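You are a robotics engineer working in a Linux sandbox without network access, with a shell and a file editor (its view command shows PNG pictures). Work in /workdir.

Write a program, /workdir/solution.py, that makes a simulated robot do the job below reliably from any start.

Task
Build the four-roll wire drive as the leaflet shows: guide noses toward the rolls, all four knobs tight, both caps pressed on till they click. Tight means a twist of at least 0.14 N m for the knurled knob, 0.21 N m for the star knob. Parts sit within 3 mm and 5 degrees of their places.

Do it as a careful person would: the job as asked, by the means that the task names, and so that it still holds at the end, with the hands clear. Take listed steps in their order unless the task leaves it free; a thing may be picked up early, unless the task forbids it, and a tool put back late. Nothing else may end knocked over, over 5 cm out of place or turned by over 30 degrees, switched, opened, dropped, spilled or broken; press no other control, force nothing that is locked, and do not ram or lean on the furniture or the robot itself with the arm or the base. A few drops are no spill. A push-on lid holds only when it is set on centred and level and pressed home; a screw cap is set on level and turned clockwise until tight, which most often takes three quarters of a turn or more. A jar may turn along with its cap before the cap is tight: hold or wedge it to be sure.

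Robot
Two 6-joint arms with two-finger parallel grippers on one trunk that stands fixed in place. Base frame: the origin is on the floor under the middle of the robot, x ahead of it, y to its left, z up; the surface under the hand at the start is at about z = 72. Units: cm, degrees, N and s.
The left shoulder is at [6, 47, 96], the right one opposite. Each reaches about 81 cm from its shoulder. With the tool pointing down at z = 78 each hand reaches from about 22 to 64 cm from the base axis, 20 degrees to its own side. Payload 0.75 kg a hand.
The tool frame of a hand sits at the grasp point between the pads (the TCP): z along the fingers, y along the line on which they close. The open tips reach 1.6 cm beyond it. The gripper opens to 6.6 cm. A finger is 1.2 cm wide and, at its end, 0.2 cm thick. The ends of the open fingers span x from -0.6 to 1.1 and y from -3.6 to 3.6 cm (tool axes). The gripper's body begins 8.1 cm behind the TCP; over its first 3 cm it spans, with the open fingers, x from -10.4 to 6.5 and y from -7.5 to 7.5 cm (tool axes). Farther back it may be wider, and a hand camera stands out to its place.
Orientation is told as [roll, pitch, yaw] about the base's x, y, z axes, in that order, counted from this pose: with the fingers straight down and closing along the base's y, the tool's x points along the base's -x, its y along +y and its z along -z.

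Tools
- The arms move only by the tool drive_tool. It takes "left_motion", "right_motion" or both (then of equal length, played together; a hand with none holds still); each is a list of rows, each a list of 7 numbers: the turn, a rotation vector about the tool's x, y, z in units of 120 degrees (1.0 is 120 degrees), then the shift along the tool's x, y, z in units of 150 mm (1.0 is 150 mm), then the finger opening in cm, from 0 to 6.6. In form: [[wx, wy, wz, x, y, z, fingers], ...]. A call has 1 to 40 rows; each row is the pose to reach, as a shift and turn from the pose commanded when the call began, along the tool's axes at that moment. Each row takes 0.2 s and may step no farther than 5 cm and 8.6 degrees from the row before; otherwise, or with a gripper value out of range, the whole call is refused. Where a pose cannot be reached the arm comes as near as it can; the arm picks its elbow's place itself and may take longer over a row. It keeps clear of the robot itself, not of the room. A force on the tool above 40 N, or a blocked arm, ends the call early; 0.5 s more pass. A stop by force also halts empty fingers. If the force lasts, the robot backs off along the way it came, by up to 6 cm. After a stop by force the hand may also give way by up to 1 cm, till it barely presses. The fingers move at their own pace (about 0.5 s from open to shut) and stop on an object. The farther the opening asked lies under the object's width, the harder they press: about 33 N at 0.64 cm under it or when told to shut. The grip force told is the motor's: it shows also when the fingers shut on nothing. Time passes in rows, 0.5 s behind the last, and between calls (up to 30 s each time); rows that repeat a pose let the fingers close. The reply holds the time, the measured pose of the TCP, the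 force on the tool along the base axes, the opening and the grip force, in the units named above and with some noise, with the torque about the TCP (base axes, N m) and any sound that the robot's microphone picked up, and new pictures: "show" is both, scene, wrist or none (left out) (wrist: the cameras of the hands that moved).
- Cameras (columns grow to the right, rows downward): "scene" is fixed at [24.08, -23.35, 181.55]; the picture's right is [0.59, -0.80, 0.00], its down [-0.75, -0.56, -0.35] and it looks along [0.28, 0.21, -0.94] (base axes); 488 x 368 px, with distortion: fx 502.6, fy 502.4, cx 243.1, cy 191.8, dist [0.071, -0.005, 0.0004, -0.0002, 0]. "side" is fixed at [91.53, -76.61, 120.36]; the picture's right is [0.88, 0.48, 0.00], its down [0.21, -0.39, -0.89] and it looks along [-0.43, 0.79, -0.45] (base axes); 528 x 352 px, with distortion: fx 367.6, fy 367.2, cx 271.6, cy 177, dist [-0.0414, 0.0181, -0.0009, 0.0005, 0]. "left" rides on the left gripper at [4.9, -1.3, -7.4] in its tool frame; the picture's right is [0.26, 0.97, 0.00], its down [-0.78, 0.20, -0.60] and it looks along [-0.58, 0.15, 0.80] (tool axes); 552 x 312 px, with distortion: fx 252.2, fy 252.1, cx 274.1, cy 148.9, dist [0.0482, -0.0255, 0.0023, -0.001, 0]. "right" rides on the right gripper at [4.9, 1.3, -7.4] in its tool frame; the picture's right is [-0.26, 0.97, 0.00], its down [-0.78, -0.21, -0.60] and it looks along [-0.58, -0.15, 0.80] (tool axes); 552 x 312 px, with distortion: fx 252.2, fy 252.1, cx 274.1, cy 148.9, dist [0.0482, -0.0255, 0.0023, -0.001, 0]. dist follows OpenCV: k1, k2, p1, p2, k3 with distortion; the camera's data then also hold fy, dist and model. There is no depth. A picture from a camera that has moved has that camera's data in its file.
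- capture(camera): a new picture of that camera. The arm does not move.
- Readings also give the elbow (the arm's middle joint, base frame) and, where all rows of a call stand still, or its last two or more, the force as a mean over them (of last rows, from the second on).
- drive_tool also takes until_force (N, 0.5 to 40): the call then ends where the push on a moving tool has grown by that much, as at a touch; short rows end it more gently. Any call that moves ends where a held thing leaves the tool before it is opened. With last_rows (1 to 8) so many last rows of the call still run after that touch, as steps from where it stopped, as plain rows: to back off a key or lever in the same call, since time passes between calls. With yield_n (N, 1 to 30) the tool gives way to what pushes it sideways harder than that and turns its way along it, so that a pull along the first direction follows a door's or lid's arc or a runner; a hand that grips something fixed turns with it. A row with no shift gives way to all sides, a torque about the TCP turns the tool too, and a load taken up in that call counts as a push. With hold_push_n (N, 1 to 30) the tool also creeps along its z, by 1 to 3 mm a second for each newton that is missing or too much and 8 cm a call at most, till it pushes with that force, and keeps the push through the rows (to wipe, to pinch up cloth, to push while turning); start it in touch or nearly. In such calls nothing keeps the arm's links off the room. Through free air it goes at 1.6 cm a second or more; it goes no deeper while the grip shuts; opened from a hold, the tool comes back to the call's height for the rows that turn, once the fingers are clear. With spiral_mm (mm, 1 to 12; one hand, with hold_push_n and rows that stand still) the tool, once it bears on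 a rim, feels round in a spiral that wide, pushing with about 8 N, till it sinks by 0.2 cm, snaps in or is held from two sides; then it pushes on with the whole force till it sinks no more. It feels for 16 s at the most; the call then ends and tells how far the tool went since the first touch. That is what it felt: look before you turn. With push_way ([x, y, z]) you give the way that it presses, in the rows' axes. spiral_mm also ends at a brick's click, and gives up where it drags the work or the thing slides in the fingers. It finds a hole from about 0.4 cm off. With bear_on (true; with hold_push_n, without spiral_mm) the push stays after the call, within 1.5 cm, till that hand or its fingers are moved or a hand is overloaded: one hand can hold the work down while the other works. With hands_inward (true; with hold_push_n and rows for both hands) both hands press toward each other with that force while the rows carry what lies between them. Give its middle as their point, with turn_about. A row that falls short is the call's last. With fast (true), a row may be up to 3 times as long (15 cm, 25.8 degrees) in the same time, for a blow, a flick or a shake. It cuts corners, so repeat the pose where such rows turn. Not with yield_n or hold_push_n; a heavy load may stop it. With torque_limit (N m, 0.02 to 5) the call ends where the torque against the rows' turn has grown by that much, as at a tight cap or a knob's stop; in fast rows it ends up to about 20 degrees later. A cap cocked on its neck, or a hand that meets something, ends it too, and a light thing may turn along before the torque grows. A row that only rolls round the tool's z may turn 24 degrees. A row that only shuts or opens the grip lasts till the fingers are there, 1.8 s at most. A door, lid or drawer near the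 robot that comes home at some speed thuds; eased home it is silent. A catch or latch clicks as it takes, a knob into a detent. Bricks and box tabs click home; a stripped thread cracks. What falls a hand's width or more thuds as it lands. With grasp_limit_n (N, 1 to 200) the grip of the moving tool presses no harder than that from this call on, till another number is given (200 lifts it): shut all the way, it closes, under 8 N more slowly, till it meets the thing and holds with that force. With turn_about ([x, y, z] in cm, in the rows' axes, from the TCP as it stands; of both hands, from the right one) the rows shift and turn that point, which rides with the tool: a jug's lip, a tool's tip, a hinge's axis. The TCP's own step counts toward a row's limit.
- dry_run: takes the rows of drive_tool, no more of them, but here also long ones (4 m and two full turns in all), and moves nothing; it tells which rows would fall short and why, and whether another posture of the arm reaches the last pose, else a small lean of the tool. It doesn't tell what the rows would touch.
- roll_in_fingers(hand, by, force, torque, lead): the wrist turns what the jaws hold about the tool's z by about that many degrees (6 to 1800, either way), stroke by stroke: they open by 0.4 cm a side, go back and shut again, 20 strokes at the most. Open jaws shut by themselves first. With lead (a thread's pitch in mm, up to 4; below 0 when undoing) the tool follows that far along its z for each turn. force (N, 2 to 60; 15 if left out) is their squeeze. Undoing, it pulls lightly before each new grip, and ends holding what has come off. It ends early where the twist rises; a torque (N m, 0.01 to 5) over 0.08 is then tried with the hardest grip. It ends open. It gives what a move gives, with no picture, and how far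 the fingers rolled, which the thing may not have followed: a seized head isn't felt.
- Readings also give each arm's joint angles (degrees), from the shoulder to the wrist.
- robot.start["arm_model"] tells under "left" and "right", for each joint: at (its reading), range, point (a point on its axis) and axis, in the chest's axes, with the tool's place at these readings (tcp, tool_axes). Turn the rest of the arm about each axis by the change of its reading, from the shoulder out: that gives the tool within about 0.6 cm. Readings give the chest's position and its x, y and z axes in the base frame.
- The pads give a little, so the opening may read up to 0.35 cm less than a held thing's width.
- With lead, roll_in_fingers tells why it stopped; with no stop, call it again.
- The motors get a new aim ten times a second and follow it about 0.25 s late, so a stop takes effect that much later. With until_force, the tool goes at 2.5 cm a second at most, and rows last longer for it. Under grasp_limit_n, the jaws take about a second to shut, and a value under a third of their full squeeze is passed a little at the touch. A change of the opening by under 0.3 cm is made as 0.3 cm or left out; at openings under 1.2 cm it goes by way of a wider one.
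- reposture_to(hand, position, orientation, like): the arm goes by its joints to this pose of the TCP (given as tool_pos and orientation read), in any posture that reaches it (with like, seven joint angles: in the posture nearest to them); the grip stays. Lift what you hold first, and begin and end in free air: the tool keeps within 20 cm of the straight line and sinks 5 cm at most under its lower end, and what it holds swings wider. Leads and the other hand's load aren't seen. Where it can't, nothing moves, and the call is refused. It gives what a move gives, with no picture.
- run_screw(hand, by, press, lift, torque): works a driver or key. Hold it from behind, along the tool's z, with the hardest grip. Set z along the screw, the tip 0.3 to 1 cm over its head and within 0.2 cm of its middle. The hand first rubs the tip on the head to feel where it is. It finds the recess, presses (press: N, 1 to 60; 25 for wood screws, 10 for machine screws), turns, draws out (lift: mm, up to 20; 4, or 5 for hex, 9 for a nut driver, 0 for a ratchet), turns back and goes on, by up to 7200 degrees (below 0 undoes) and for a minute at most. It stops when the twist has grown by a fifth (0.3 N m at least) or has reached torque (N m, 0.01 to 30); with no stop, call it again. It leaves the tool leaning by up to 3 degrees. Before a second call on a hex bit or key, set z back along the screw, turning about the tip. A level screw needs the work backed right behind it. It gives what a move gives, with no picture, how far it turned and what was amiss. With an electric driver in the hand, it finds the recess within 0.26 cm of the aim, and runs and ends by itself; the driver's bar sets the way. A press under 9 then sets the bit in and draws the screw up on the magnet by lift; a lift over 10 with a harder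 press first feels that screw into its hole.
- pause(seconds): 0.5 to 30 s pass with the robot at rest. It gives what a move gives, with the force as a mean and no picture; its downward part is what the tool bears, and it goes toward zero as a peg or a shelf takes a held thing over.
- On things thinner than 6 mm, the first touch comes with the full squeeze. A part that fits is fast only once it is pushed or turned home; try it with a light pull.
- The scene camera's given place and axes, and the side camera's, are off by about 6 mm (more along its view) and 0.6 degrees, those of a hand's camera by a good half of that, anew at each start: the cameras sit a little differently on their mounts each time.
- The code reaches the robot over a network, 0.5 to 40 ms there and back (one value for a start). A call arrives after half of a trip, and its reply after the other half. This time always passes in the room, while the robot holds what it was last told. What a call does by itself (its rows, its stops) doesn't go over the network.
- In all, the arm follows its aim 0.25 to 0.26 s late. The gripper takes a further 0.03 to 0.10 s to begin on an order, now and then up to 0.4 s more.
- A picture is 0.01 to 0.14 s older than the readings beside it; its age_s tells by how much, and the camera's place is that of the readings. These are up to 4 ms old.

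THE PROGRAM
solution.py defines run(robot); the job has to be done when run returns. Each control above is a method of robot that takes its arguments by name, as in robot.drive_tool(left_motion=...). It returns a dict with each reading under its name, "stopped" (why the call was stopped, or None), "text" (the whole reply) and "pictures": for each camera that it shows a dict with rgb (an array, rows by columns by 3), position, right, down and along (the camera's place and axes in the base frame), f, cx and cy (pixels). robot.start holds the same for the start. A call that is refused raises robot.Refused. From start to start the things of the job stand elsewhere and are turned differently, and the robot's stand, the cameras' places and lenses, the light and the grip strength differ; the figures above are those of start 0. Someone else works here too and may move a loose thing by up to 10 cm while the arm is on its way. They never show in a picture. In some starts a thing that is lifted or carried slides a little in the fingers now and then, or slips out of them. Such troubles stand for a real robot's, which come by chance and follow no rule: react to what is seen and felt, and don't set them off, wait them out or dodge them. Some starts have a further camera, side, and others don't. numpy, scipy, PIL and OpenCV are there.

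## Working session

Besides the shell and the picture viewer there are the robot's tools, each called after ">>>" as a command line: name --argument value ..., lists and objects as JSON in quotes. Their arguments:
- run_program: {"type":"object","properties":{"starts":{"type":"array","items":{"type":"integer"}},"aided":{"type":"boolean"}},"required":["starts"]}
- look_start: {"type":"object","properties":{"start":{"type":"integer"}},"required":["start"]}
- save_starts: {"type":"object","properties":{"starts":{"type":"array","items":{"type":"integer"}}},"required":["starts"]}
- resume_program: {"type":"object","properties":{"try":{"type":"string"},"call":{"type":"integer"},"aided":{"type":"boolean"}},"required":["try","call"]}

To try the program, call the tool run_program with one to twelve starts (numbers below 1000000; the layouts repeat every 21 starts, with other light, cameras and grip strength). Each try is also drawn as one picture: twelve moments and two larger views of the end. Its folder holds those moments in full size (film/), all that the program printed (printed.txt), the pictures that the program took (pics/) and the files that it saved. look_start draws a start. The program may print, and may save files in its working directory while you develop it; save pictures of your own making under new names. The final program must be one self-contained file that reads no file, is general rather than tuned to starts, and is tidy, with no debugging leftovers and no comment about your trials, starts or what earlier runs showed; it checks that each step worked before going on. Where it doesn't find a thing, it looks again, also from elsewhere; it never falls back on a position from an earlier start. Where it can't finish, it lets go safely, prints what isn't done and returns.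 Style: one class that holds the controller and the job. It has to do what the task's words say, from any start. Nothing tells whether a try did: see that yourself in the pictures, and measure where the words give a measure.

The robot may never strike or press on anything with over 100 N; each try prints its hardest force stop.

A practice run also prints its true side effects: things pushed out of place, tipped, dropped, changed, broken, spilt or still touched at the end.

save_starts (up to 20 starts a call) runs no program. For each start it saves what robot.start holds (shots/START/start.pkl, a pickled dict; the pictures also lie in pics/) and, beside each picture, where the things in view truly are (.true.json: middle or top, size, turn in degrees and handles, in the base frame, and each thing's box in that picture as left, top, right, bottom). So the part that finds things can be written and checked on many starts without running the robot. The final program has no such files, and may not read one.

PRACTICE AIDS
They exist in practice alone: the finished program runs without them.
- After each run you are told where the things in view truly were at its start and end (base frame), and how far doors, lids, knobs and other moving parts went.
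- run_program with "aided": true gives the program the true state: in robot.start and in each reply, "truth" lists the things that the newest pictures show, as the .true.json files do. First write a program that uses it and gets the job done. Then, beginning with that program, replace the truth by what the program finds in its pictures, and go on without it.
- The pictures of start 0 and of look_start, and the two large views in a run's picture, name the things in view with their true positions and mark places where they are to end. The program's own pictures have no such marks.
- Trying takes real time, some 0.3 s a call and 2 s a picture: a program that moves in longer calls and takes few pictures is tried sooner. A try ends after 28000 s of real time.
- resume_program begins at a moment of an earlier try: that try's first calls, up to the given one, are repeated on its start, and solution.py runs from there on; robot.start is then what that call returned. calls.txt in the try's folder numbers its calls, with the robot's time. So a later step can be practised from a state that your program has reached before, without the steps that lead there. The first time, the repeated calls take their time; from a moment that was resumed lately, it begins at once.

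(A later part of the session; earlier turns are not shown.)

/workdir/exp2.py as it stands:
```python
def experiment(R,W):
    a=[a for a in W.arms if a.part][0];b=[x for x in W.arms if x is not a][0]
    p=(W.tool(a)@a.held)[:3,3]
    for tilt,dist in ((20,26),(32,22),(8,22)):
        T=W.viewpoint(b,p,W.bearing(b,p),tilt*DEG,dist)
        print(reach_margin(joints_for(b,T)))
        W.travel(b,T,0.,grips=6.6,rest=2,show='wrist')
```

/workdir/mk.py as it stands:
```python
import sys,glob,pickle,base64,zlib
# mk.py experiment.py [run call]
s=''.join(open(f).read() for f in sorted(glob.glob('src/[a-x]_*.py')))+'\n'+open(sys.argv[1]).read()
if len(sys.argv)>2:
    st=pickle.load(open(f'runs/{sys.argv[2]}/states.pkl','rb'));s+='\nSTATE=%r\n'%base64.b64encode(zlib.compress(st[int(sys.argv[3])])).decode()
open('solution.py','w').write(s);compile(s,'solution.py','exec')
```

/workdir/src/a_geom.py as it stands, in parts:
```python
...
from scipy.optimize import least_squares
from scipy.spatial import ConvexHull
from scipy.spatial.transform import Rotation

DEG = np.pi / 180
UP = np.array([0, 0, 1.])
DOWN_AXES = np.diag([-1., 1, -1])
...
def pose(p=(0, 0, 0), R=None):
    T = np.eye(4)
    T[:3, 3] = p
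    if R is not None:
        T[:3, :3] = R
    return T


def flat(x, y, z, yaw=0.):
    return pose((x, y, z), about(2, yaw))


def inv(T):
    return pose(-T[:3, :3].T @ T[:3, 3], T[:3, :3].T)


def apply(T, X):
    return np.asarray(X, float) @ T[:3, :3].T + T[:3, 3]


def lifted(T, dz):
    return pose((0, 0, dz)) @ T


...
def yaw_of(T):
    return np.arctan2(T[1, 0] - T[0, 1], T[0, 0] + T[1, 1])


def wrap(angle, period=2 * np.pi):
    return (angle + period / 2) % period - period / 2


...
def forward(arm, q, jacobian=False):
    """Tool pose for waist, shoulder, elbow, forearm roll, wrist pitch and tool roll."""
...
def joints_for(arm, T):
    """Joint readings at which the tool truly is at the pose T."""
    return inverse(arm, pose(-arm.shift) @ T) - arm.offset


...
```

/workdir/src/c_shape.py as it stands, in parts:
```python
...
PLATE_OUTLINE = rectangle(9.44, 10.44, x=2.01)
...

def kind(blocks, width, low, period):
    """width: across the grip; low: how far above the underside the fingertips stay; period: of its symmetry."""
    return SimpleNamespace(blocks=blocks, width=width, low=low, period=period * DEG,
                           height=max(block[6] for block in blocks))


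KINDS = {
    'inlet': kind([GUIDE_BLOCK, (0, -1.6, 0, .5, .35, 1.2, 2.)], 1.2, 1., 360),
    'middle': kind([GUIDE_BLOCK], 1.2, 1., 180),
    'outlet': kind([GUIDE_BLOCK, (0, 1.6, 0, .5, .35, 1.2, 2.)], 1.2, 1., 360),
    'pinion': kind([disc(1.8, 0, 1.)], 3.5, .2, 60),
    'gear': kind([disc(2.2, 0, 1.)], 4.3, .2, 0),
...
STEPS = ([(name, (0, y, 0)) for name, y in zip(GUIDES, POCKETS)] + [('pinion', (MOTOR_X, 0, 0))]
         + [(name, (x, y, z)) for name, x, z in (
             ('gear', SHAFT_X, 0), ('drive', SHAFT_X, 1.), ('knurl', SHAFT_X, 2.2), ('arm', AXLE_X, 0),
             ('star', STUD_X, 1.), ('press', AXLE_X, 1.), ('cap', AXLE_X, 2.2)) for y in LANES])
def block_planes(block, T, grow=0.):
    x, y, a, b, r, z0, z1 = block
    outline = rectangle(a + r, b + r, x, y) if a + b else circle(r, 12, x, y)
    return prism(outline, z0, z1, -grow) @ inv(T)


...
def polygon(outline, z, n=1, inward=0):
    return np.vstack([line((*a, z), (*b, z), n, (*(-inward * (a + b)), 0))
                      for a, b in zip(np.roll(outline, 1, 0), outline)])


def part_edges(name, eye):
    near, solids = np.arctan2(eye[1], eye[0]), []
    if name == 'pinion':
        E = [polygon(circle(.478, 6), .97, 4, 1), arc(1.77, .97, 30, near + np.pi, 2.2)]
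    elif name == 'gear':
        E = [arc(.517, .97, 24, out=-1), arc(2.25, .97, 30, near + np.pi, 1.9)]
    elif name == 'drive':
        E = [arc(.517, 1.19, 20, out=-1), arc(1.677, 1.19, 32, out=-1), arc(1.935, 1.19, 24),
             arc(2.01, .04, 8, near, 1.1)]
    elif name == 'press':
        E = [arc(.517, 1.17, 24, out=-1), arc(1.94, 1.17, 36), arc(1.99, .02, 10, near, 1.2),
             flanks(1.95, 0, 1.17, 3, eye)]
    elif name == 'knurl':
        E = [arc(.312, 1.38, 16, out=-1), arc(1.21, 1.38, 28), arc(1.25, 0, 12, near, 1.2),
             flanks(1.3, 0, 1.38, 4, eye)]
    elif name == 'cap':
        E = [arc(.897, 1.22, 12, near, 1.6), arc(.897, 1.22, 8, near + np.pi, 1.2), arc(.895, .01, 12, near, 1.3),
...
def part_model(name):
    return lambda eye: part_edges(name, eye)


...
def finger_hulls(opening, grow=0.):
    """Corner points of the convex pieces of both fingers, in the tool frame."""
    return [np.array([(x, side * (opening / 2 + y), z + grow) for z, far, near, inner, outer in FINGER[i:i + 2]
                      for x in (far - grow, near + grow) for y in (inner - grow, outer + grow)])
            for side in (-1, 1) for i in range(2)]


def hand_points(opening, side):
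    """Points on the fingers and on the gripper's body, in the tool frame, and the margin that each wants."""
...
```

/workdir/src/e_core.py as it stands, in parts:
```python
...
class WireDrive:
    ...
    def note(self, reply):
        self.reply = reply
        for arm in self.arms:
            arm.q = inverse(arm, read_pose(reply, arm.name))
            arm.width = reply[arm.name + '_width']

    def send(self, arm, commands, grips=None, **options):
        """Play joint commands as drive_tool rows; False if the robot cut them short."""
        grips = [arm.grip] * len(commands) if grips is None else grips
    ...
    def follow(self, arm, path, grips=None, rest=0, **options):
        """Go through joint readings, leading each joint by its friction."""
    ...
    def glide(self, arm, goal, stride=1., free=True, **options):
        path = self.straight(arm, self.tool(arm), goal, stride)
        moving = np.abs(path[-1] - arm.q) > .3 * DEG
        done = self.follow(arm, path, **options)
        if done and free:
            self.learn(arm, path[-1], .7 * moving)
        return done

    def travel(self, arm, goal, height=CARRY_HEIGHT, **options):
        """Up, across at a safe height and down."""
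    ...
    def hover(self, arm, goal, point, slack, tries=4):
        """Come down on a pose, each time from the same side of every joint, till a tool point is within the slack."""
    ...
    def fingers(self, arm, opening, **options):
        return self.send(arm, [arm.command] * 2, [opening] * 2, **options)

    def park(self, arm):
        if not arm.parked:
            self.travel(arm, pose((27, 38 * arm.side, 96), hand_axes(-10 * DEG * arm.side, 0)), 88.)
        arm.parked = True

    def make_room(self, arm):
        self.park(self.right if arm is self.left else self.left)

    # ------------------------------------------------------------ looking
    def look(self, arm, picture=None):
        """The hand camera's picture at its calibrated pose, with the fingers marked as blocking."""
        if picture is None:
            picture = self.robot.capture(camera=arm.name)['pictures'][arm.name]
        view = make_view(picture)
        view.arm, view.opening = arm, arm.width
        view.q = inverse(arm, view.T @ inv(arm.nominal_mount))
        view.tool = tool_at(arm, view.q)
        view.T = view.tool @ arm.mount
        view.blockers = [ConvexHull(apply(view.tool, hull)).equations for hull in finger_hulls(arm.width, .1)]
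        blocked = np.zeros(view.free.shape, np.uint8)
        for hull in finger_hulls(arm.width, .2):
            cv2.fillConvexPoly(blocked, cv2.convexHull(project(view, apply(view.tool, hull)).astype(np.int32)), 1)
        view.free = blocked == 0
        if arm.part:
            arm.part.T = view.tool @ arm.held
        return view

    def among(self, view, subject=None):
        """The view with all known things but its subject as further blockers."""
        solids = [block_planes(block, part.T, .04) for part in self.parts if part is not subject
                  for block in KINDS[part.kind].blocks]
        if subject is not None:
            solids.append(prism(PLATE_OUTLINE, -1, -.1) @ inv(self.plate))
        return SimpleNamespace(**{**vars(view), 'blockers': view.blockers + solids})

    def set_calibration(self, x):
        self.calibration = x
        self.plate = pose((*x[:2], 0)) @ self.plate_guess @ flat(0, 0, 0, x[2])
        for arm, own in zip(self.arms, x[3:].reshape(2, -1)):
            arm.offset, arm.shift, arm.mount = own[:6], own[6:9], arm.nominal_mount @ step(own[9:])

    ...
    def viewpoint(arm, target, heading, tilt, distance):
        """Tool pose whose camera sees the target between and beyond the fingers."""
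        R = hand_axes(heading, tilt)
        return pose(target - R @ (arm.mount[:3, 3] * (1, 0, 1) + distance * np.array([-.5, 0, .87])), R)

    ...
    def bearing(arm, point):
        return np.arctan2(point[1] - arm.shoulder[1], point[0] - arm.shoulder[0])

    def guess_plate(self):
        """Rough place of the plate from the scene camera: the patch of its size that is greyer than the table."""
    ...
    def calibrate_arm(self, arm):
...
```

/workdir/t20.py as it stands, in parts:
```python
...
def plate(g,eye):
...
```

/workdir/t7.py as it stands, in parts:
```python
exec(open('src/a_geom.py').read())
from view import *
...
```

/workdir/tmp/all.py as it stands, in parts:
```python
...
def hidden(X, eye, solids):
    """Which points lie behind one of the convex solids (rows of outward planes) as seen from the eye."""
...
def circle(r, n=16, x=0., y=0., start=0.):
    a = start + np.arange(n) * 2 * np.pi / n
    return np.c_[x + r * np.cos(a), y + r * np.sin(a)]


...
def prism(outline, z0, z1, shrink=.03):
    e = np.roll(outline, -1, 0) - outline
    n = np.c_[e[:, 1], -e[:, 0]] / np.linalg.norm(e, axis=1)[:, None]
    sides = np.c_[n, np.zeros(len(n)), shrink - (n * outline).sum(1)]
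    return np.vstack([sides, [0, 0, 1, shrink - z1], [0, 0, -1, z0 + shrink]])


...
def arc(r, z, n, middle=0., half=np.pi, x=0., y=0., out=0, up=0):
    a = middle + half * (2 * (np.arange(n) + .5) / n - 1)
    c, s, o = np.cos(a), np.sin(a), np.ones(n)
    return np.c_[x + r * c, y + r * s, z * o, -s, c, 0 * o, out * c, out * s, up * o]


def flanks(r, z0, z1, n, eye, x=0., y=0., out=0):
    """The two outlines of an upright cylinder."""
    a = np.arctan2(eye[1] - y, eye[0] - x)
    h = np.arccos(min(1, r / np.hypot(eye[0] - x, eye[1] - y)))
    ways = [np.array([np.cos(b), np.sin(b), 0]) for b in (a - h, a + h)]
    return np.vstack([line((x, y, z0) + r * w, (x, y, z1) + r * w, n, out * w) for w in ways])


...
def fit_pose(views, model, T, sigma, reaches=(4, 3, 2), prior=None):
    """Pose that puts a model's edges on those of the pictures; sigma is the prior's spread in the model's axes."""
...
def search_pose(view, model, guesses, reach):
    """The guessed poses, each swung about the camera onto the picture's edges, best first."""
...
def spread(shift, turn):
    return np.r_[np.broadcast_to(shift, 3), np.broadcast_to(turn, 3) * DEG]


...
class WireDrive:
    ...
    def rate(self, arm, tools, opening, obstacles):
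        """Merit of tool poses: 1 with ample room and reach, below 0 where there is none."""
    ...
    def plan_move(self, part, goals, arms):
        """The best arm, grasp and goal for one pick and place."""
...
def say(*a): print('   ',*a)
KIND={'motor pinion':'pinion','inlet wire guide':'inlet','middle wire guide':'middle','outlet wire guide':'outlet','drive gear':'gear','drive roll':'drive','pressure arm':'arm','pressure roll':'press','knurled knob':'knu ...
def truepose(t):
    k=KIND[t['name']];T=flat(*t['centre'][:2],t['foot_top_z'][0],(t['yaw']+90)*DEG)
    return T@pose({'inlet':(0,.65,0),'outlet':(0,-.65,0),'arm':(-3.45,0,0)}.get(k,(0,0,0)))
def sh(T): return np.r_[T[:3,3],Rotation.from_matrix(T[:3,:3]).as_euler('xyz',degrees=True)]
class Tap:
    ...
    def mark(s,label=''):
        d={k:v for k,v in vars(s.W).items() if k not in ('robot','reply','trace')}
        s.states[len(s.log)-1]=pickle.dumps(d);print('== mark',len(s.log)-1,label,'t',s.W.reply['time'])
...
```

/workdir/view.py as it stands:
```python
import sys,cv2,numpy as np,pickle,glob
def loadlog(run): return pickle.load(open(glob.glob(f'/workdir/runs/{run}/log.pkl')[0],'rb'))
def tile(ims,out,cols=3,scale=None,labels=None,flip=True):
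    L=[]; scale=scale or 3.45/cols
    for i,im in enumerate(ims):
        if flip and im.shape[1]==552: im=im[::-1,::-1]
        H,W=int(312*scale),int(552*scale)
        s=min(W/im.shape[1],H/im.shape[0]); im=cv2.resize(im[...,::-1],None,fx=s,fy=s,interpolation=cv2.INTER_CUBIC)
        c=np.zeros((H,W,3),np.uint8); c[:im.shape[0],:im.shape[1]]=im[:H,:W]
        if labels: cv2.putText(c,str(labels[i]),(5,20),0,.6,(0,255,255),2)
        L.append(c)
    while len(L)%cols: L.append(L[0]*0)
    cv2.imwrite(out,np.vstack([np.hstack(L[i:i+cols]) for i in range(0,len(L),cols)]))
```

```bash
cd /workdir && python - <<'EOF'
import re
s=open('src/c_shape.py').read()
s=s.replace('''def kind(blocks, width, low, period):
    """width: across the grip; low: how far above the underside the fingertips stay; period: of its symmetry."""
    return SimpleNamespace(blocks=blocks, width=width, low=low, period=period * DEG,
                           height=max(block[6] for block in blocks))
''','''def kind(blocks, width, low, period, entry):
    """width: across the grip; low: how far above the underside the fingertips stay; period: of its symmetry;
    entry: how far above its seat it first meets its post or pocket."""
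    return SimpleNamespace(blocks=blocks, width=width, low=low, period=period * DEG, entry=entry,
                           height=max(block[6] for block in blocks))
''')
for k,e in dict(inlet=.5,middle=.5,outlet=.5,pinion=1.4,gear=3.13,drive=2.13,knurl=.93,arm=2.1,star=1.1,press=2.,cap=.8).items():
    s,n=re.subn(r"(    '%s': kind\(.*)\)([,}])\n"%k,lambda m:m.group(1)+", %s)"%str(e).lstrip('0').replace('2.0','2.')+m.group(2)+"\n",s);assert n==1
s=s.replace('''        E = [polygon(circle(.478, 6), .97, 4, 1), arc(1.77, .97, 30, near + np.pi, 2.2)]''','''        E = [polygon(circle(.478, 6), .97, 4, 1), arc(1.8, .97, 24, near + np.pi, 1.5), arc(1.8, 0, 16, near, 1.3),
             flanks(1.89, 0, .97, 5, eye)]''')
s=s.replace('''        E = [arc(.517, .97, 24, out=-1), arc(2.25, .97, 30, near + np.pi, 1.9)]''','''        E = [arc(.517, .97, 24, out=-1), arc(2.22, .97, 24, near + np.pi, 1.5), arc(2.22, 0, 16, near, 1.3),
             flanks(2.29, 0, .97, 5, eye)]''')
s=s.replace('''             arc(2.01, .04, 8, near, 1.1)]''','''             arc(2.01, .04, 12, near, 1.3), flanks(2., 0, 1.19, 4, eye)]''')
open('src/c_shape.py','w').write(s)
s=open('src/e_core.py').read()
s=s.replace('''    def make_room(self, arm):
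        self.park(self.right if arm is self.left else self.left)
''','''    def other(self, arm):
        return self.right if arm is self.left else self.left

    def make_room(self, arm):
        self.park(self.other(arm))
''')
s=s.replace('''        view.blockers = [ConvexHull(apply(view.tool, hull)).equations for hull in finger_hulls(arm.width, .1)]
        blocked = np.zeros(view.free.shape, np.uint8)''','''        view.blockers = self.finger_solids(view.tool, arm.width)
        view.blockers += self.finger_solids(self.tool(self.other(arm)), self.other(arm).width)
        blocked = np.zeros(view.free.shape, np.uint8)''')
s=s.replace('''        if arm.part:
            arm.part.T = view.tool @ arm.held
        return view
''','''        return view

    @staticmethod
    def finger_solids(tool, opening):
        return [ConvexHull(apply(tool, hull)).equations for hull in finger_hulls(opening, .08)]
''')
s=s.replace('''            arm.width = reply[arm.name + '_width']
''','''            arm.width = reply[arm.name + '_width']
            if arm.part:
                arm.part.T = self.tool(arm) @ arm.held
''')
s=s.replace("for y in (inner - grow, outer + grow)","for y in (inner, outer + grow)")
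open('src/e_core.py','w').write(s)
s=open('src/c_shape.py').read()
s=s.replace("for y in (inner - grow, outer + grow)","for y in (inner + .1 - grow, outer + grow)")
open('src/c_shape.py','w').write(s)
s=open('src/a_geom.py').read()
s=s.replace("from scipy.spatial import ConvexHull\n","from scipy.spatial import ConvexHull\nfrom scipy.spatial.distance import cdist\n")
open('src/a_geom.py','w').write(s)
EOF
cat > src/g_job.py <<'EOF'

    # ------------------------------------------------------------ picking up

    def find_part(self, part, view, reach, turns=(0,)):
        """Fit a part near where it is thought to stand."""
        view, model = self.among(view, part), part_model(part.kind)
        guesses = [part.T @ flat(0, 0, 0, turn * DEG) for turn in turns]
        fits = []
        for T in search_pose(view, model, guesses, reach)[:3]:
            prior = flat(*T[:2, 3], part.T[2, 3], yaw_of(T))
            fits.append(fit_pose([view], model, T, spread((1, 1, .2), (.4, .4, 8)), (5, 3, 2), prior))
        return max(fits, key=lambda fit: fit.share, default=None)

    def overlook(self, arm, part, heading):
        """The steepest pose from which the hand's camera sees a part from near by."""
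        middle, obstacles = apply(part.T, (0, 0, 1)), self.obstacles()
        poses = [self.viewpoint(arm, middle, heading, tilt * DEG, distance)
                 for tilt in range(-6, 49, 6) for distance in (16, 19)]
        merits = self.rate(arm, poses, 6.6, obstacles)
        return poses[np.argmax(np.minimum(merits, .6))]

    def pick(self, part, plan):
        arm, shape = plan.arm, KINDS[part.kind]
        self.make_room(arm)
        hold = inv(part.T) @ plan.pick
        self.travel(arm, self.overlook(arm, part, yaw_of(plan.pick @ pose(R=DOWN_AXES))), grips=6.6, show='wrist')
        first = self.look(arm, self.reply['pictures'][arm.name])
        fit = self.find_part(part, first, 40, (-6, 0, 6) if shape.period else (0,))
        say('first', round(fit.share, 2), fit.count, sh(inv(part.T) @ fit.T))
        if fit.share < .6:
            return False
        self.settle_part(part, fit.T)
        self.glide(arm, lifted(part.T @ hold, shape.height - shape.low + .6), 2, grips=shape.width + 1.4, show='wrist')
        second = self.look(arm, self.reply['pictures'][arm.name])
        fit = fit_pose([self.among(view, part) for view in (first, second)], part_model(part.kind), part.T,
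                       spread((1, 1, .3), (.4, .4, 8)), (6, 4, 3, 2))
        say('second', round(fit.share, 2), fit.count, sh(inv(part.T) @ fit.T))
        if fit.share < .6:
            return False
        self.settle_part(part, fit.T)
        goal = part.T @ hold
        miss = self.hover(arm, lifted(goal, shape.height - shape.low + .4), inv(hold)[:3, 3], .12, 2)
        self.glide(arm, goal, .5)
        say('hover miss', miss, 'down miss', self.tool(arm)[:3, 3] - goal[:3, 3])
        self.fingers(arm, 0)
        say('width', arm.width, self.reply[arm.name + '_finger_force'], self.tool(arm)[:3, 3] - goal[:3, 3])
        arm.part, arm.held = part, inv(self.tool(arm)) @ part.T
        arm.held[1, 3] = 0
        return True

    @staticmethod
    def settle_part(part, T):
        part.T = flat(*T[:3, 3], yaw_of(T) if KINDS[part.kind].period else yaw_of(part.T))

    # ------------------------------------------------------------ lining up

    def side_view(self, worker, point):
        """Pose from which the free hand's camera best sees the held part across the working camera's view."""
        arm, tool, part = self.other(worker), self.tool(worker), worker.part
        own = (tool @ worker.mount)[:2, 3] - point[:2]
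        busy = np.vstack([apply(lifted(tool, dz), hand_points(worker.width, worker.side)[0]) for dz in (0, -3)])
        solids = self.finger_solids(tool, worker.width) + self.solids(part)
        poses = [self.viewpoint(arm, point, self.bearing(arm, point) + turn * DEG, tilt * DEG, distance)
                 for turn in range(-45, 46, 15) for tilt in (32, 42) for distance in (20, 23, 26, 30)]
        best = None, 0
        for T, merit in zip(poses, self.rate(arm, poses, 6.6, self.obstacles())):
            if merit > .4 and cdist(apply(T, hand_points(6.6, arm.side)[0]), busy).min() > 3.5:
                eye = (T @ arm.mount)[:3, 3]
                way = eye - point
                across = abs(own[0] * way[1] - own[1] * way[0]) / np.linalg.norm(own) / np.linalg.norm(way)
                E, own_solids = part_edges(part.kind, apply(inv(part.T), eye))
                E = E[~hidden(E[:, :3], apply(inv(part.T), eye), own_solids)]
                worth = across * (~hidden(apply(part.T, E[:, :3]), eye, solids)).sum() ** .5 / np.linalg.norm(way)
                if worth > best[1]:
                    best = T, worth
        return best[0]

    def anchor(self, view):
        """Correct a view's pose by the plate in it."""
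        fit = fit_pose([self.among(view)], plate_model, self.plate, spread(.1, .2), (4, 3, 2))
        say('plate', view.arm.name, round(fit.share, 2), fit.count, sh(inv(self.plate) @ fit.T))
        if fit.share > .6:
            view.T = self.plate @ inv(fit.T) @ view.T
        return view

    def both_views(self, arm):
        """Pictures of both hands' cameras, with the free hand brought to the side."""
        other = self.other(arm)
        if other.parked:
            self.travel(other, self.side_view(arm, apply(arm.part.T, (0, 0, 0))), grips=6.6, rest=1, show='wrist')
            views = [self.look(other, self.reply['pictures'][other.name]), self.look(arm)]
        else:
            views = [self.look(other), self.look(arm)]
        return [self.anchor(view) for view in views]

    def measure_hold(self, arm, views):
        part, tool = arm.part, views[1].tool
        guess = views[1].T @ inv(arm.mount) @ arm.held
        views = [self.among(view, part) for view in views]
        fit = fit_pose(views, part_model(part.kind), guess, spread(.3, (2, 2, 4)), (7, 5, 3, 2))
        say('hold', round(fit.share, 2), fit.count, sh(inv(guess) @ fit.T), sh(inv(tool) @ fit.T)[:3])
        if not KINDS[part.kind].period:
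            fit.T = fit.T @ flat(0, 0, 0, -yaw_of(inv(guess) @ fit.T))
        arm.held, part.T = inv(tool) @ fit.T, fit.T
        return fit.share > .6

    # ------------------------------------------------------------ setting down

    def push_down(self, arm, force, **options):
        way = forward(arm, arm.command)[:3, :3].T @ -UP
        self.send(arm, [arm.command] * 2, hold_push_n=force, push_way=way.tolist(), **options)

    def lower(self, arm, seat, depth=0.):
        """Lower the held part toward its seat in short steps until it is there or stops; its height is returned."""
        goal = seat @ inv(arm.held)
        while True:
            before = arm.part.T[2, 3] - seat[2, 3]
            heights = np.linspace(before, max(before - .6, depth - .35), 4)[1:]
            self.follow(arm, [joints_for(arm, lifted(goal, height)) for height in heights])
            height = arm.part.T[2, 3] - seat[2, 3]
            say('  h %.2f' % heights[-1], sh(inv(seat) @ arm.part.T), self.reply[arm.name + '_force'])
            if height < depth + .1 or before - height < .12:
                return height
EOF
python - <<'EOF'
s=open('/workdir/src/e_core.py').read()
old=s[s.index("    def among(self"):s.index("    def set_calibration")]
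s=s.replace(old,'''    def solids(self, subject=None):
        """All known things but the subject, as convex solids."""
        solids = [block_planes(block, part.T, .04) for part in self.parts if part is not subject
                  for block in KINDS[part.kind].blocks]
        if subject is not None:
            solids.append(prism(PLATE_OUTLINE, -1, -.1) @ inv(self.plate))
        return solids

    def among(self, view, subject=None):
        """The view with all known things but its subject as further blockers."""
        return SimpleNamespace(**{**vars(view), 'blockers': view.blockers + self.solids(subject)})

''')
open('/workdir/src/e_core.py','w').write(s)
EOF
cat > exp.py <<'EOF'
def parts_from_truth(W,truth):
    d=W.plate@inv(flat(54,5.5 if W.plate[1,3]>0 else -4.5,77.42))
    for t in truth:
        if t['name'] in KIND and t['foot_top_z'][0]<72.3:
            T=d@truepose(t);k=KIND[t['name']];old=[p for p in W.parts if p.kind==k and not p.placed]
            near=[p for p in old if np.linalg.norm(p.T[:2,3]-T[:2,3])<2]
            if near: continue
            if len([p for p in W.parts if p.kind==k])<sum(n==k for n,_ in STEPS): W.parts.append(SimpleNamespace(kind=k,T=T,placed=False))
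            elif old: min(old,key=lambda p:np.linalg.norm(p.T[:2,3]-T[:2,3])).T=T;print('moved',k)
def setup(R,W):
    for a in W.arms: W.park(a)
    W.plate_guess=W.guess_plate();W.set_calibration(W.calibration)
    for a in W.arms: W.make_room(a);print(W.calibrate_arm(a))
    print(sh(W.plate));
    parts_from_truth(W,R.start['truth'])
def tr(W,name):
    return [(t['centre'],t['yaw'],t['tilt']) for t in W.reply.get('truth',[]) if KIND.get(t['name'])==name]
def bring(R,W,name,slot):
    goal=W.plate@pose(slot)
    for attempt in range(3):
        ms=[(W.plan_move(p,[goal],W.arms),p) for p in W.parts if p.kind==name and not p.placed]
        m,p=max(ms,key=lambda e:e[0].merit)
        if m.merit<-.3: print('---',name,'no plan',m.merit);return None
        a=m.arm
        print('---',name,a.name,'merit %.2f'%m.merit,'tilt',m.tilt/DEG);W.stage='pick '+name
        if W.pick(p,m): break
        W.park(a);parts_from_truth(W,R.capture(camera='scene')['truth'])
    want=m.put@a.held;per=KINDS[name].period
    yaw=yaw_of(inv(goal)@want);yaw=yaw-wrap(yaw,per) if per else yaw
    seat=goal@flat(0,0,0,yaw);W.stage='over '+name
    W.travel(a,lifted(seat@inv(a.held),KINDS[name].entry+1.))
    W.measure_hold(a,W.both_views(a))
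    return a,p,seat
def insert(R,W,a,p,seat,depth=0):
    W.stage='insert';e=KINDS[p.kind].entry
    print('hover',W.hover(a,lifted(seat@inv(a.held),e+.3),a.held[:3,3],.04))
    h=W.lower(a,seat,depth)
    for k in range(2):
        if h<depth+.15: break
        t=W.reply['time'];W.push_down(a,6,spiral_mm=3);h=p.T[2,3]-seat[2,3]
        print('  spiral',sh(inv(seat)@p.T),W.reply['time']-t,[l for l in W.reply['text'].split('\n') if 'spiral' in l or 'felt' in l or 'touch' in l])
    return h<depth+.15
def release(R,W,a,p,seat):
    W.stage='release';W.fingers(a,KINDS[p.kind].width+.7);a.part=None;p.T=seat;p.placed=True
    W.glide(a,lifted(W.tool(a),4),show='wrist');v=W.anchor(W.look(a,W.reply['pictures'][a.name]))
    f=W.find_part(p,v,10);print('after',f and (round(f.share,2),sh(inv(seat)@f.T)),tr(W,p.kind))
def do(R,W,name,slot):
    o=bring(R,W,name,slot)
    if o is None: return True
    a,p,seat=o;W.job=o;R.mark('over '+name)
    if not insert(R,W,a,p,seat): R.mark('stuck '+name);W.both_views(a);return False
    release(R,W,a,p,seat);R.mark('done '+name);return True
EOF
cat exp.py > exp2.py; cat >> exp2.py <<'EOF'
def experiment(R,W):
    for name,slot in STEPS[:8]:
        if not do(R,W,name,slot): break
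EOF
python mk.py exp2.py 010_start1 16
```

```text
(no output)
```

>>> resume_program --try "010_start1" --call 16 --aided true

```text
start 1: the program ran to its end; ended at 276 s after 77 calls; force stops 2, the hardest at 49 N; side effects: wd pinion is still touched; picture: runs/012_start1/film.png
truly, at the start (base frame, cm): motor pinion middle [41.4, 8.5, 72.5], turned -122.0 degrees; inlet wire guide middle [47.3, 25.6, 73.3], turned -117.0 degrees; middle wire guide middle [60.6, 30.2, 73.3], turned -117.0 degrees; outlet wire guide middle [66.7, 23.1, 73.3], turned -84.0 degrees; drive gear middle [49.9, 10.0, 72.5], turned -122.0 degrees; drive roll middle [43.2, 18.1, 72.6], turned -63.0 degrees; pressure arm middle [47.0, -19.7, 73.5], turned -68.0 degrees; pressure roll middle [35.5, -19.2, 72.6], turned -80.0 degrees; drive gear middle [62.7, 13.2, 72.5], turned -70.0 degrees; drive roll middle [54.3, 19.3, 72.6], turned -70.0 degrees; pressure arm middle [64.7, -21.9, 73.5], turned -74.0 degrees; pressure roll middle [44.2, -29.6, 72.6], turned -91.0 degrees; knurled knob middle [62.6, 21.3, 72.7], turned -111.0 degrees; star knob middle [55.2, -23.8, 73.0], turned -91.0 degrees; axle cap middle [58.3, -38.9, 72.7], turned -80.0 degrees; knurled knob middle [46.9, 32.0, 72.7], turned -106.0 degrees
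truly, at the end (base frame, cm): motor pinion middle [50.2, -4.5, 78.0], turned -147.0 degrees; inlet wire guide middle [54.0, 2.8, 78.8], turned -90.0 degrees; middle wire guide middle [60.6, 30.2, 73.3], turned -117.0 degrees; outlet wire guide middle [66.7, 23.1, 73.3], turned -84.0 degrees; drive gear middle [48.3, 15.7, 72.5], turned -123.0 degrees; drive roll middle [43.2, 18.1, 72.6], turned -63.0 degrees; pressure arm middle [47.0, -19.7, 73.5], turned -68.0 degrees; pressure roll middle [35.5, -19.2, 72.6], turned -80.0 degrees; drive gear middle [70.0, 11.9, 72.5], turned -72.0 degrees; drive roll middle [54.3, 19.3, 72.6], turned -70.0 degrees; pressure arm middle [64.7, -21.9, 73.5], turned -74.0 degrees; pressure roll middle [44.2, -29.6, 72.6], turned -91.0 degrees; knurled knob middle [62.6, 21.3, 72.7], turned -111.0 degrees; star knob middle [55.2, -23.8, 73.0], turned -91.0 degrees; axle cap middle [58.3, -38.9, 72.7], turned -80.0 degrees; knurled knob middle [46.9, 32.0, 72.7], turned -106.0 degrees
  0.04 -0.06  0.04 -0.01  0.03]
    plate left 0.94 53 [-0.02 -0.09 -0.04  0.11 -0.13  0.11]
    hold 0.45 66 [ 0.14 -0.06 -0.03 -1.27 -2.79 -0.11] [0.51 0.06 1.78]
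== mark 49 over gear t 196.9
hover [-0.46  0.26 -0.97]
      h 1.86 [-0.49 -0.15  2.15 -0.21  1.01 -0.57] [-11.0, 13.5, 12.7]
      h 1.55 [-0.47 -0.16  2.16 -0.24  1.14 -0.64] [-12.1, 13.7, 15.1]
  [56] stopped: stopped in row 2 (left hand): it sank and bears again, or is held from two sides; the commanded pose is now the measured one []
  spiral [-1.04 -0.14 -0.03 -0.30  1.27 -0.22] 3.4000000000000057 ['the left tool went since the first touch: [-0.23, 0.32, -2.15]']
  [57] stopped: stopped in row 1 (left hand): the force on the tool passed its limit at 49 N (the readings are from after the stop); the commanded pose is now the measured one []
    plate left 0.87 135 [-0.04 -0.11  0.01 -0.03  0.01 -0.18]
after (np.float64(0.47), array([-0.23,  0.05, -0.25, -0.14,  0.05, -3.88])) [([48.3, 15.7, 72.5], -123.0, 0), ([62.7, 13.2, 72.5], -70.0, 0)]
== mark 58 done gear t 216.0
--- gear left merit 0.58 tilt 48.0
    first 1.0 74 [-0.06  0.08  0.11 -0.00  0.11  0.16]
    second 0.89 148 [-0.06  0.06  0.09  0.37 -0.05 -6.13]
    hover miss [-0.01 -0.11  0.01] down miss [0.06 0.08 0.07]
    width 0.0 26.1 [ 0.03  0.15 -0.06]
    plate right 0.94 145 [0.01 0.00 0.01 0.01 0.07 0.01]
    plate left 0.93 100 [-0.12 -0.03 -0.03 -0.13  0.08 -0.35]
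    hold 0.38 61 [-0.36  0.13  0.02  1.07  2.93  0.12] [0.99 0.06 1.51]
== mark 68 over gear t 247.8
hover [-0.24  0.22 -0.37]
  [73] stopped: stopped in row 3 (left hand): the force on the tool passed its limit at 40 N (the readings are from after the stop); the commanded pose is now the measured one []
      h 2.46 [-0.33  0.06  3.05 -0.08  0.54 -0.29] [-5.4, 7.6, 5.3]
  [74] stopped: stopped in row 2 (left hand): it sank and bears again, or is held from two sides; the commanded pose is now the measured one []
  spiral [-0.84  0.28  2.36 -0.32 -1.11  0.18] 11.700000000000045 ['the left tool went since the first touch: [-0.36, 0.51, -0.76]']
  [75] stopped: stopped in row 2 (left hand): it sank and bears again, or is held from two sides; the commanded pose is now the measured one []
  spiral [-1.11  0.49  0.43 -0.44 -2.17  0.48] 4.599999999999966 ['the left tool went since the first touch: [-0.16, 0.37, -1.94]']
== mark 75 stuck gear t 276.2
    plate right 0.87 136 [ 0.06 -0.01 -0.04 -0.05 -0.05 -0.03]
    plate left 0.48 71 [-0.03 -0.01  0.01 -0.14  0.00  0.05]
```

```bash
cd /workdir && head -60 runs/012_start1/printed.txt; python vw.py 012_start1 1:40 -z
```

```text
--- inlet left merit 0.94 tilt 42.0
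    first 0.71 48 [ 0.20  0.27 -0.04  0.22 -0.07  0.22]
    second 0.79 85 [-0.01 -0.02 -0.02  0.90  0.12 -0.25]
    hover miss [-0.03 -0.08 -0.01] down miss [-0.12 -0.05 -0.17]
    width 1.08 32.8 [-0.05 -0.12 -0.20]
    plate right 0.83 144 [ 0.03 -0.00 -0.06  0.06 -0.03  0.02]
    plate left 0.94 49 [-0.08 -0.01  0.07 -0.22 -0.17 -0.20]
    hold 0.84 67 [ 0.02  0.04 -0.02  1.62 -0.85  0.23] [1.36 0.08 2.23]
== mark 10 over inlet t 94.1
hover [-0.01 -0.11  0.06]
      h 0.26 [ 0.01 -0.13  0.52 -0.44  0.04  0.39] [-3.0, 1.7, 2.5]
      h -0.08 [ 0.04 -0.15  0.49 -0.44  0.03  0.29] [-6.3, 6.5, 6.0]
  [17] stopped: stopped in row 2 (left hand): it sank and bears again, or is held from two sides; the commanded pose is now the measured one []
  spiral [ 0.11 -0.04  0.05 -0.99 -0.32  0.19] 9.200000000000003 ['the left tool went since the first touch: [0.05, 0.1, -0.42]']
    plate left 0.87 135 [-0.10 -0.00  0.07 -0.18  0.02 -0.08]
after (np.float64(1.0), array([ 0.07,  0.29,  0.17,  0.11, -0.08, -0.59])) [([54.0, 2.8, 78.8], -90.0, 0)]
== mark 19 done inlet t 118.5
--- middle no plan -1.4622778177713824
--- outlet no plan -9
--- pinion right merit 1.00 tilt 29.999999999999996
    first 1.0 74 [ 0.02 -0.29  0.25  0.05 -0.07 -3.34]
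    second 0.76 148 [ 0.07  0.27 -0.46  0.32 -0.16  1.67]
    hover miss [-0.07  0.15 -0.01] down miss [-0.04  0.10  0.16]
    width 3.38 33.2 [-0.03  0.04  0.02]
    plate left 0.89 151 [-0.07  0.01  0.07 -0.13 -0.16 -0.05]
    plate right 0.94 84 [-0.01 -0.03  0.01  0.15 -0.02  0.02]
    hold 0.83 109 [ 0.02  0.01 -0.12  0.46 -0.73  1.54] [0.73 0.02 2.03]
== mark 29 over pinion t 148.7
hover [0.03 0.19 0.14]
      h 1.24 [ 0.03 -0.03  1.27  0.27 -0.00 -0.18] [0.8, 0.8, 0.8]
      h 0.67 [ 0.00 -0.01  0.71  0.17  0.00 -0.29] [-3.1, -1.9, 0.8]
      h 0.11 [ 0.00 -0.01  0.14  0.09  0.01 -0.02] [-1.8, -2.2, 0.5]
      h -0.35 [-0.04  0.03  0.05  0.17 -0.10 -0.08] [-7.2, -5.6, 5.3]
    plate right 0.93 145 [-0.01 -0.00 -0.00  0.11 -0.09  0.03]
after (np.float64(0.63), array([-0.02, -0.09,  0.17,  0.39, -0.25,  3.84])) [([50.3, -4.5, 78.0], -148.0, 0)]
== mark 39 done pinion t 166.3
--- gear left merit 0.29 tilt 29.999999999999996
    first 0.92 74 [0.03 0.14 0.01 0.15 0.21 0.29]
    second 0.61 148 [-0.06  0.01  0.13  0.10  0.27 -0.08]
    hover miss [ 0.02  0.09 -0.00] down miss [ 0.01  0.12 -0.13]
    width 0.0 25.8 [-0.01 -0.00 -0.16]
    plate right 0.9 163 [ 0.03  0.04 -0.06  0.04 -0.01  0.03]
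    plate left 0.94 53 [-0.02 -0.09 -0.04  0.11 -0.13  0.11]
    hold 0.45 66 [ 0.14 -0.06 -0.03 -1.27 -2.79 -0.11] [0.51 0.06 1.78]
== mark 49 over gear t 196.9
hover [-0.46  0.26 -0.97]
      h 1.86 [-0.49 -0.15  2.15 -0.21  1.01 -0.57] [-11.0, 13.5, 12.7]
      h 1.55 [-0.47 -0.16  2.16 -0.24  1.14 -0.64] [-12.1, 13.7, 15.1]
  [56] stopped: stopped in row 2 (left hand): it sank and bears again, or is held from two sides; the commanded pose is now the measured one []
  spiral [-1.04 -0.14 -0.03 -0.30  1.27 -0.22] 3.4000000000000057 ['the left tool went since the first touch: [-0.23, 0.32, -2.15]']
  [57] stopped: stopped in row 1 (left hand): the force on the tool passed its limit at 49 N (the readings are from after the stop); the commanded pose is now the measured one []
    plate left 0.87 135 [-0.04 -0.11  0.01 -0.03  0.01 -0.18]
after (np.float64(0.47), array([-0.23,  0.05, -0.25, -0.14,  0.05, -3.88])) [([48.3, 15.7, 72.5], -123.0, 0), ([62.7, 13.2, 72.5], -70.0, 0)]
== mark 58 done gear t 216.0
--- gear left merit 0.58 tilt 48.0
    first 1.0 74 [-0.06  0.08  0.11 -0.00  0.11  0.16]
    second 0.89 148 [-0.06  0.06  0.09  0.37 -0.05 -6.13]
    hover miss [-0.01 -0.11  0.01] down miss [0.06 0.08 0.07]
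    width 0.0 26.1 [ 0.03  0.15 -0.06]
    plate right 0.94 145 [0.01 0.00 0.01 0.01 0.07 0.01]
```

View /workdir/tmp/a.png

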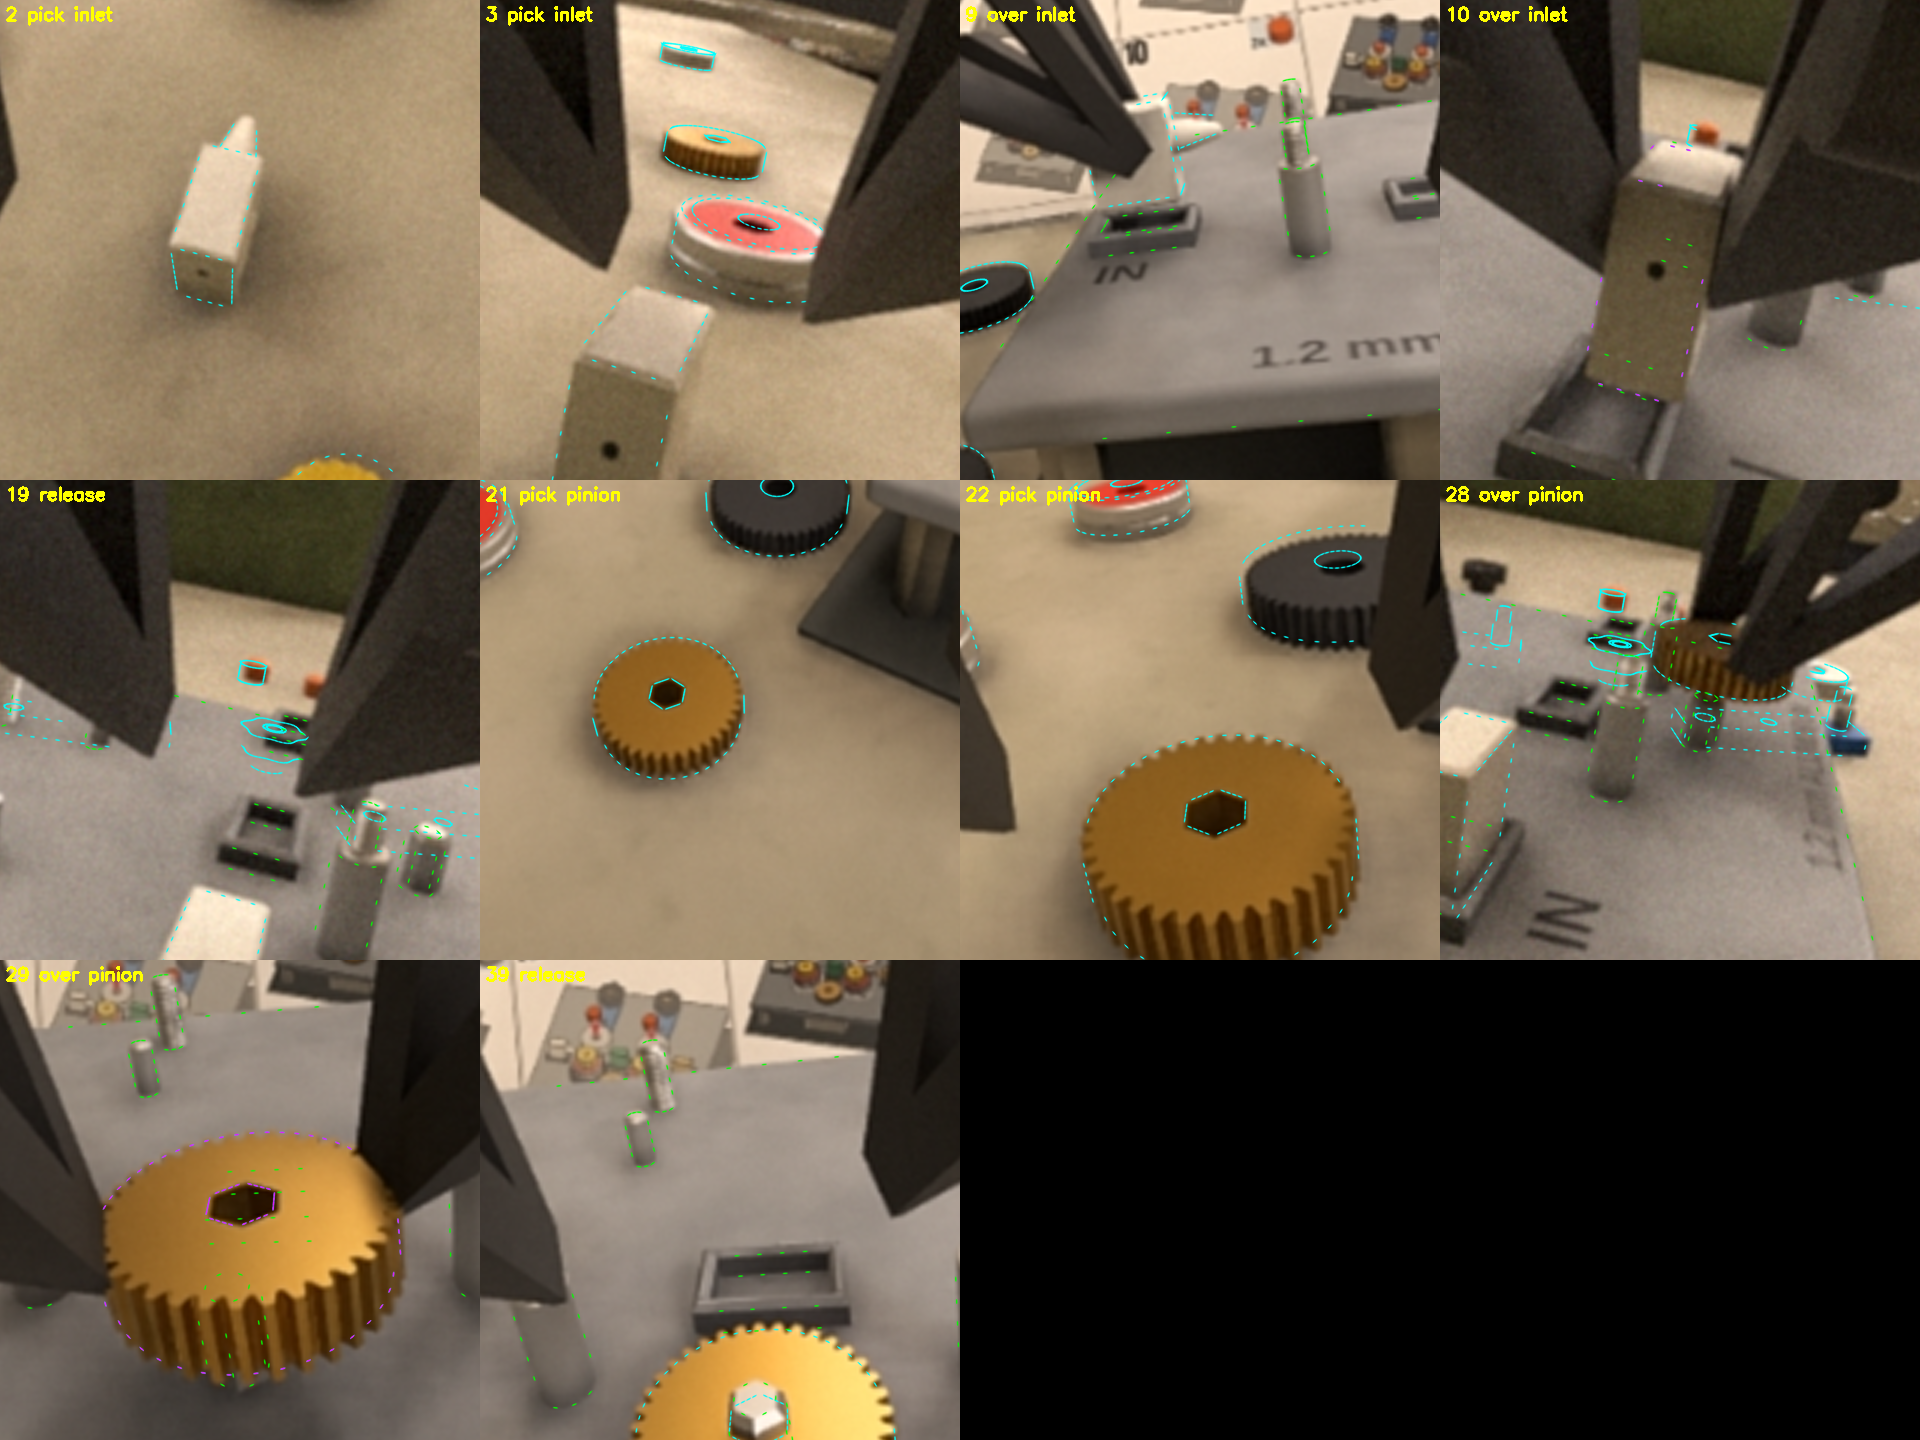

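```bash
cd /workdir && python vw.py 012_start1 40:70 -z; python - <<'EOF'
from dev import *
L=loadlog('012_start1')
for i in range(39,70):
    o=L[i][2];print(i,L[i][0],o.get('time'),[(t['centre']) for t in o.get('truth',[]) if t['name']=='drive gear'],o.get('left_tool_pos'),o.get('left_width'),[l for l in o.get('text','').split('\n') if 'sound' in l or 'heard' in l])
EOF
```

```text
39 drive_tool 166.3 [[49.9, 10.0, 72.5], [62.7, 13.2, 72.5]] [50.08, 5.66, 82.0] 6.55 []
40 drive_tool 171.8 [[49.9, 10.0, 72.5], [62.7, 13.2, 72.5]] [50.02, 5.67, 81.93] 6.55 []
41 drive_tool 176.7 [[49.9, 10.0, 72.5], [62.7, 13.2, 72.5]] [48.93, 12.88, 79.71] 6.55 []
42 drive_tool 179.5 [[48.3, 15.7, 72.5], [62.7, 13.2, 72.5]] [49.63, 10.34, 75.07] 5.75 []
43 drive_tool 182.0 [[48.3, 15.7, 72.5], [62.7, 13.2, 72.5]] [49.42, 10.59, 74.62] 5.75 []
44 drive_tool 184.6 [[48.3, 15.7, 72.5], [62.7, 13.2, 72.5]] [49.34, 10.35, 74.92] 5.75 []
45 drive_tool 185.9 [[48.3, 15.7, 72.5], [62.7, 13.2, 72.5]] [49.32, 10.35, 73.61] 5.75 []
46 drive_tool 187.2 [[48.3, 15.7, 72.5], [62.7, 13.2, 72.5]] [49.3, 10.23, 73.58] 0.0 []
47 drive_tool 192.1 [[48.3, 15.7, 72.5], [62.7, 13.2, 72.5]] [51.8, -0.66, 82.75] 0.0 []
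48 drive_tool 196.9 [[48.3, 15.7, 72.5], [62.7, 13.2, 72.5]] [51.7, -0.67, 82.6] 0.0 []
49 capture None [[48.3, 15.7, 72.5], [62.7, 13.2, 72.5]] None None []
50 drive_tool 199.7 [[48.3, 15.7, 72.5], [62.7, 13.2, 72.5]] [51.71, -0.38, 81.67] 0.0 []
51 drive_tool 202.2 [[48.3, 15.7, 72.5], [62.7, 13.2, 72.5]] [51.93, -0.21, 81.68] 0.0 []
52 drive_tool 204.7 [[48.3, 15.7, 72.5], [62.7, 13.2, 72.5]] [51.81, -0.02, 81.45] 0.0 []
53 drive_tool 207.2 [[48.3, 15.7, 72.5], [62.7, 13.2, 72.5]] [51.71, -0.13, 81.23] 0.0 []
54 drive_tool 208.3 [[48.3, 15.7, 72.5], [62.7, 13.2, 72.5]] [51.73, -0.1, 80.92] 0.0 []
55 drive_tool 209.6 [[48.3, 15.7, 72.5], [62.7, 13.2, 72.5]] [51.75, -0.12, 80.93] 0.0 []
56 drive_tool 213.0 [[48.3, 15.7, 72.5], [62.7, 13.2, 72.5]] [51.32, 0.34, 78.76] 0.0 []
57 drive_tool 214.3 [[48.3, 15.7, 72.5], [62.7, 13.2, 72.5]] [49.82, 0.16, 79.17] 3.04 []
58 drive_tool 216.0 [[48.3, 15.7, 72.5], [62.7, 13.2, 72.5]] [49.6, -0.19, 82.82] 5.03 []
59 drive_tool 220.9 [[48.3, 15.7, 72.5], [62.7, 13.2, 72.5]] [49.72, -0.2, 83.11] 5.03 []
60 drive_tool 226.2 [[48.3, 15.7, 72.5], [62.7, 13.2, 72.5]] [56.73, 14.96, 80.38] 6.6 []
61 drive_tool 229.4 [[48.3, 15.7, 72.5], [62.7, 13.2, 72.5]] [62.78, 13.78, 75.61] 5.69 []
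62 drive_tool 231.9 [[48.3, 15.7, 72.5], [62.7, 13.2, 72.5]] [62.58, 13.55, 75.43] 5.69 []
63 drive_tool 234.5 [[48.3, 15.7, 72.5], [62.7, 13.2, 72.5]] [62.47, 13.21, 75.46] 5.69 []
64 drive_tool 235.8 [[48.3, 15.7, 72.5], [62.7, 13.2, 72.5]] [62.56, 13.39, 74.36] 5.69 []
65 drive_tool 237.1 [[48.3, 15.7, 72.5], [70.0, 11.9, 72.5]] [62.54, 13.45, 74.24] 0.0 []
66 drive_tool 243.6 [[48.3, 15.7, 72.5], [70.0, 11.9, 72.5]] [51.39, -7.5, 82.26] 0.0 []
67 drive_tool 247.8 [[48.3, 15.7, 72.5], [70.0, 11.9, 72.5]] [51.32, -7.47, 82.05] 0.0 []
68 capture None [[48.3, 15.7, 72.5], [70.0, 11.9, 72.5]] None None []
69 drive_tool 250.4 [[48.3, 15.7, 72.5], [70.0, 11.9, 72.5]] [51.19, -7.52, 81.14] 0.0 []
```

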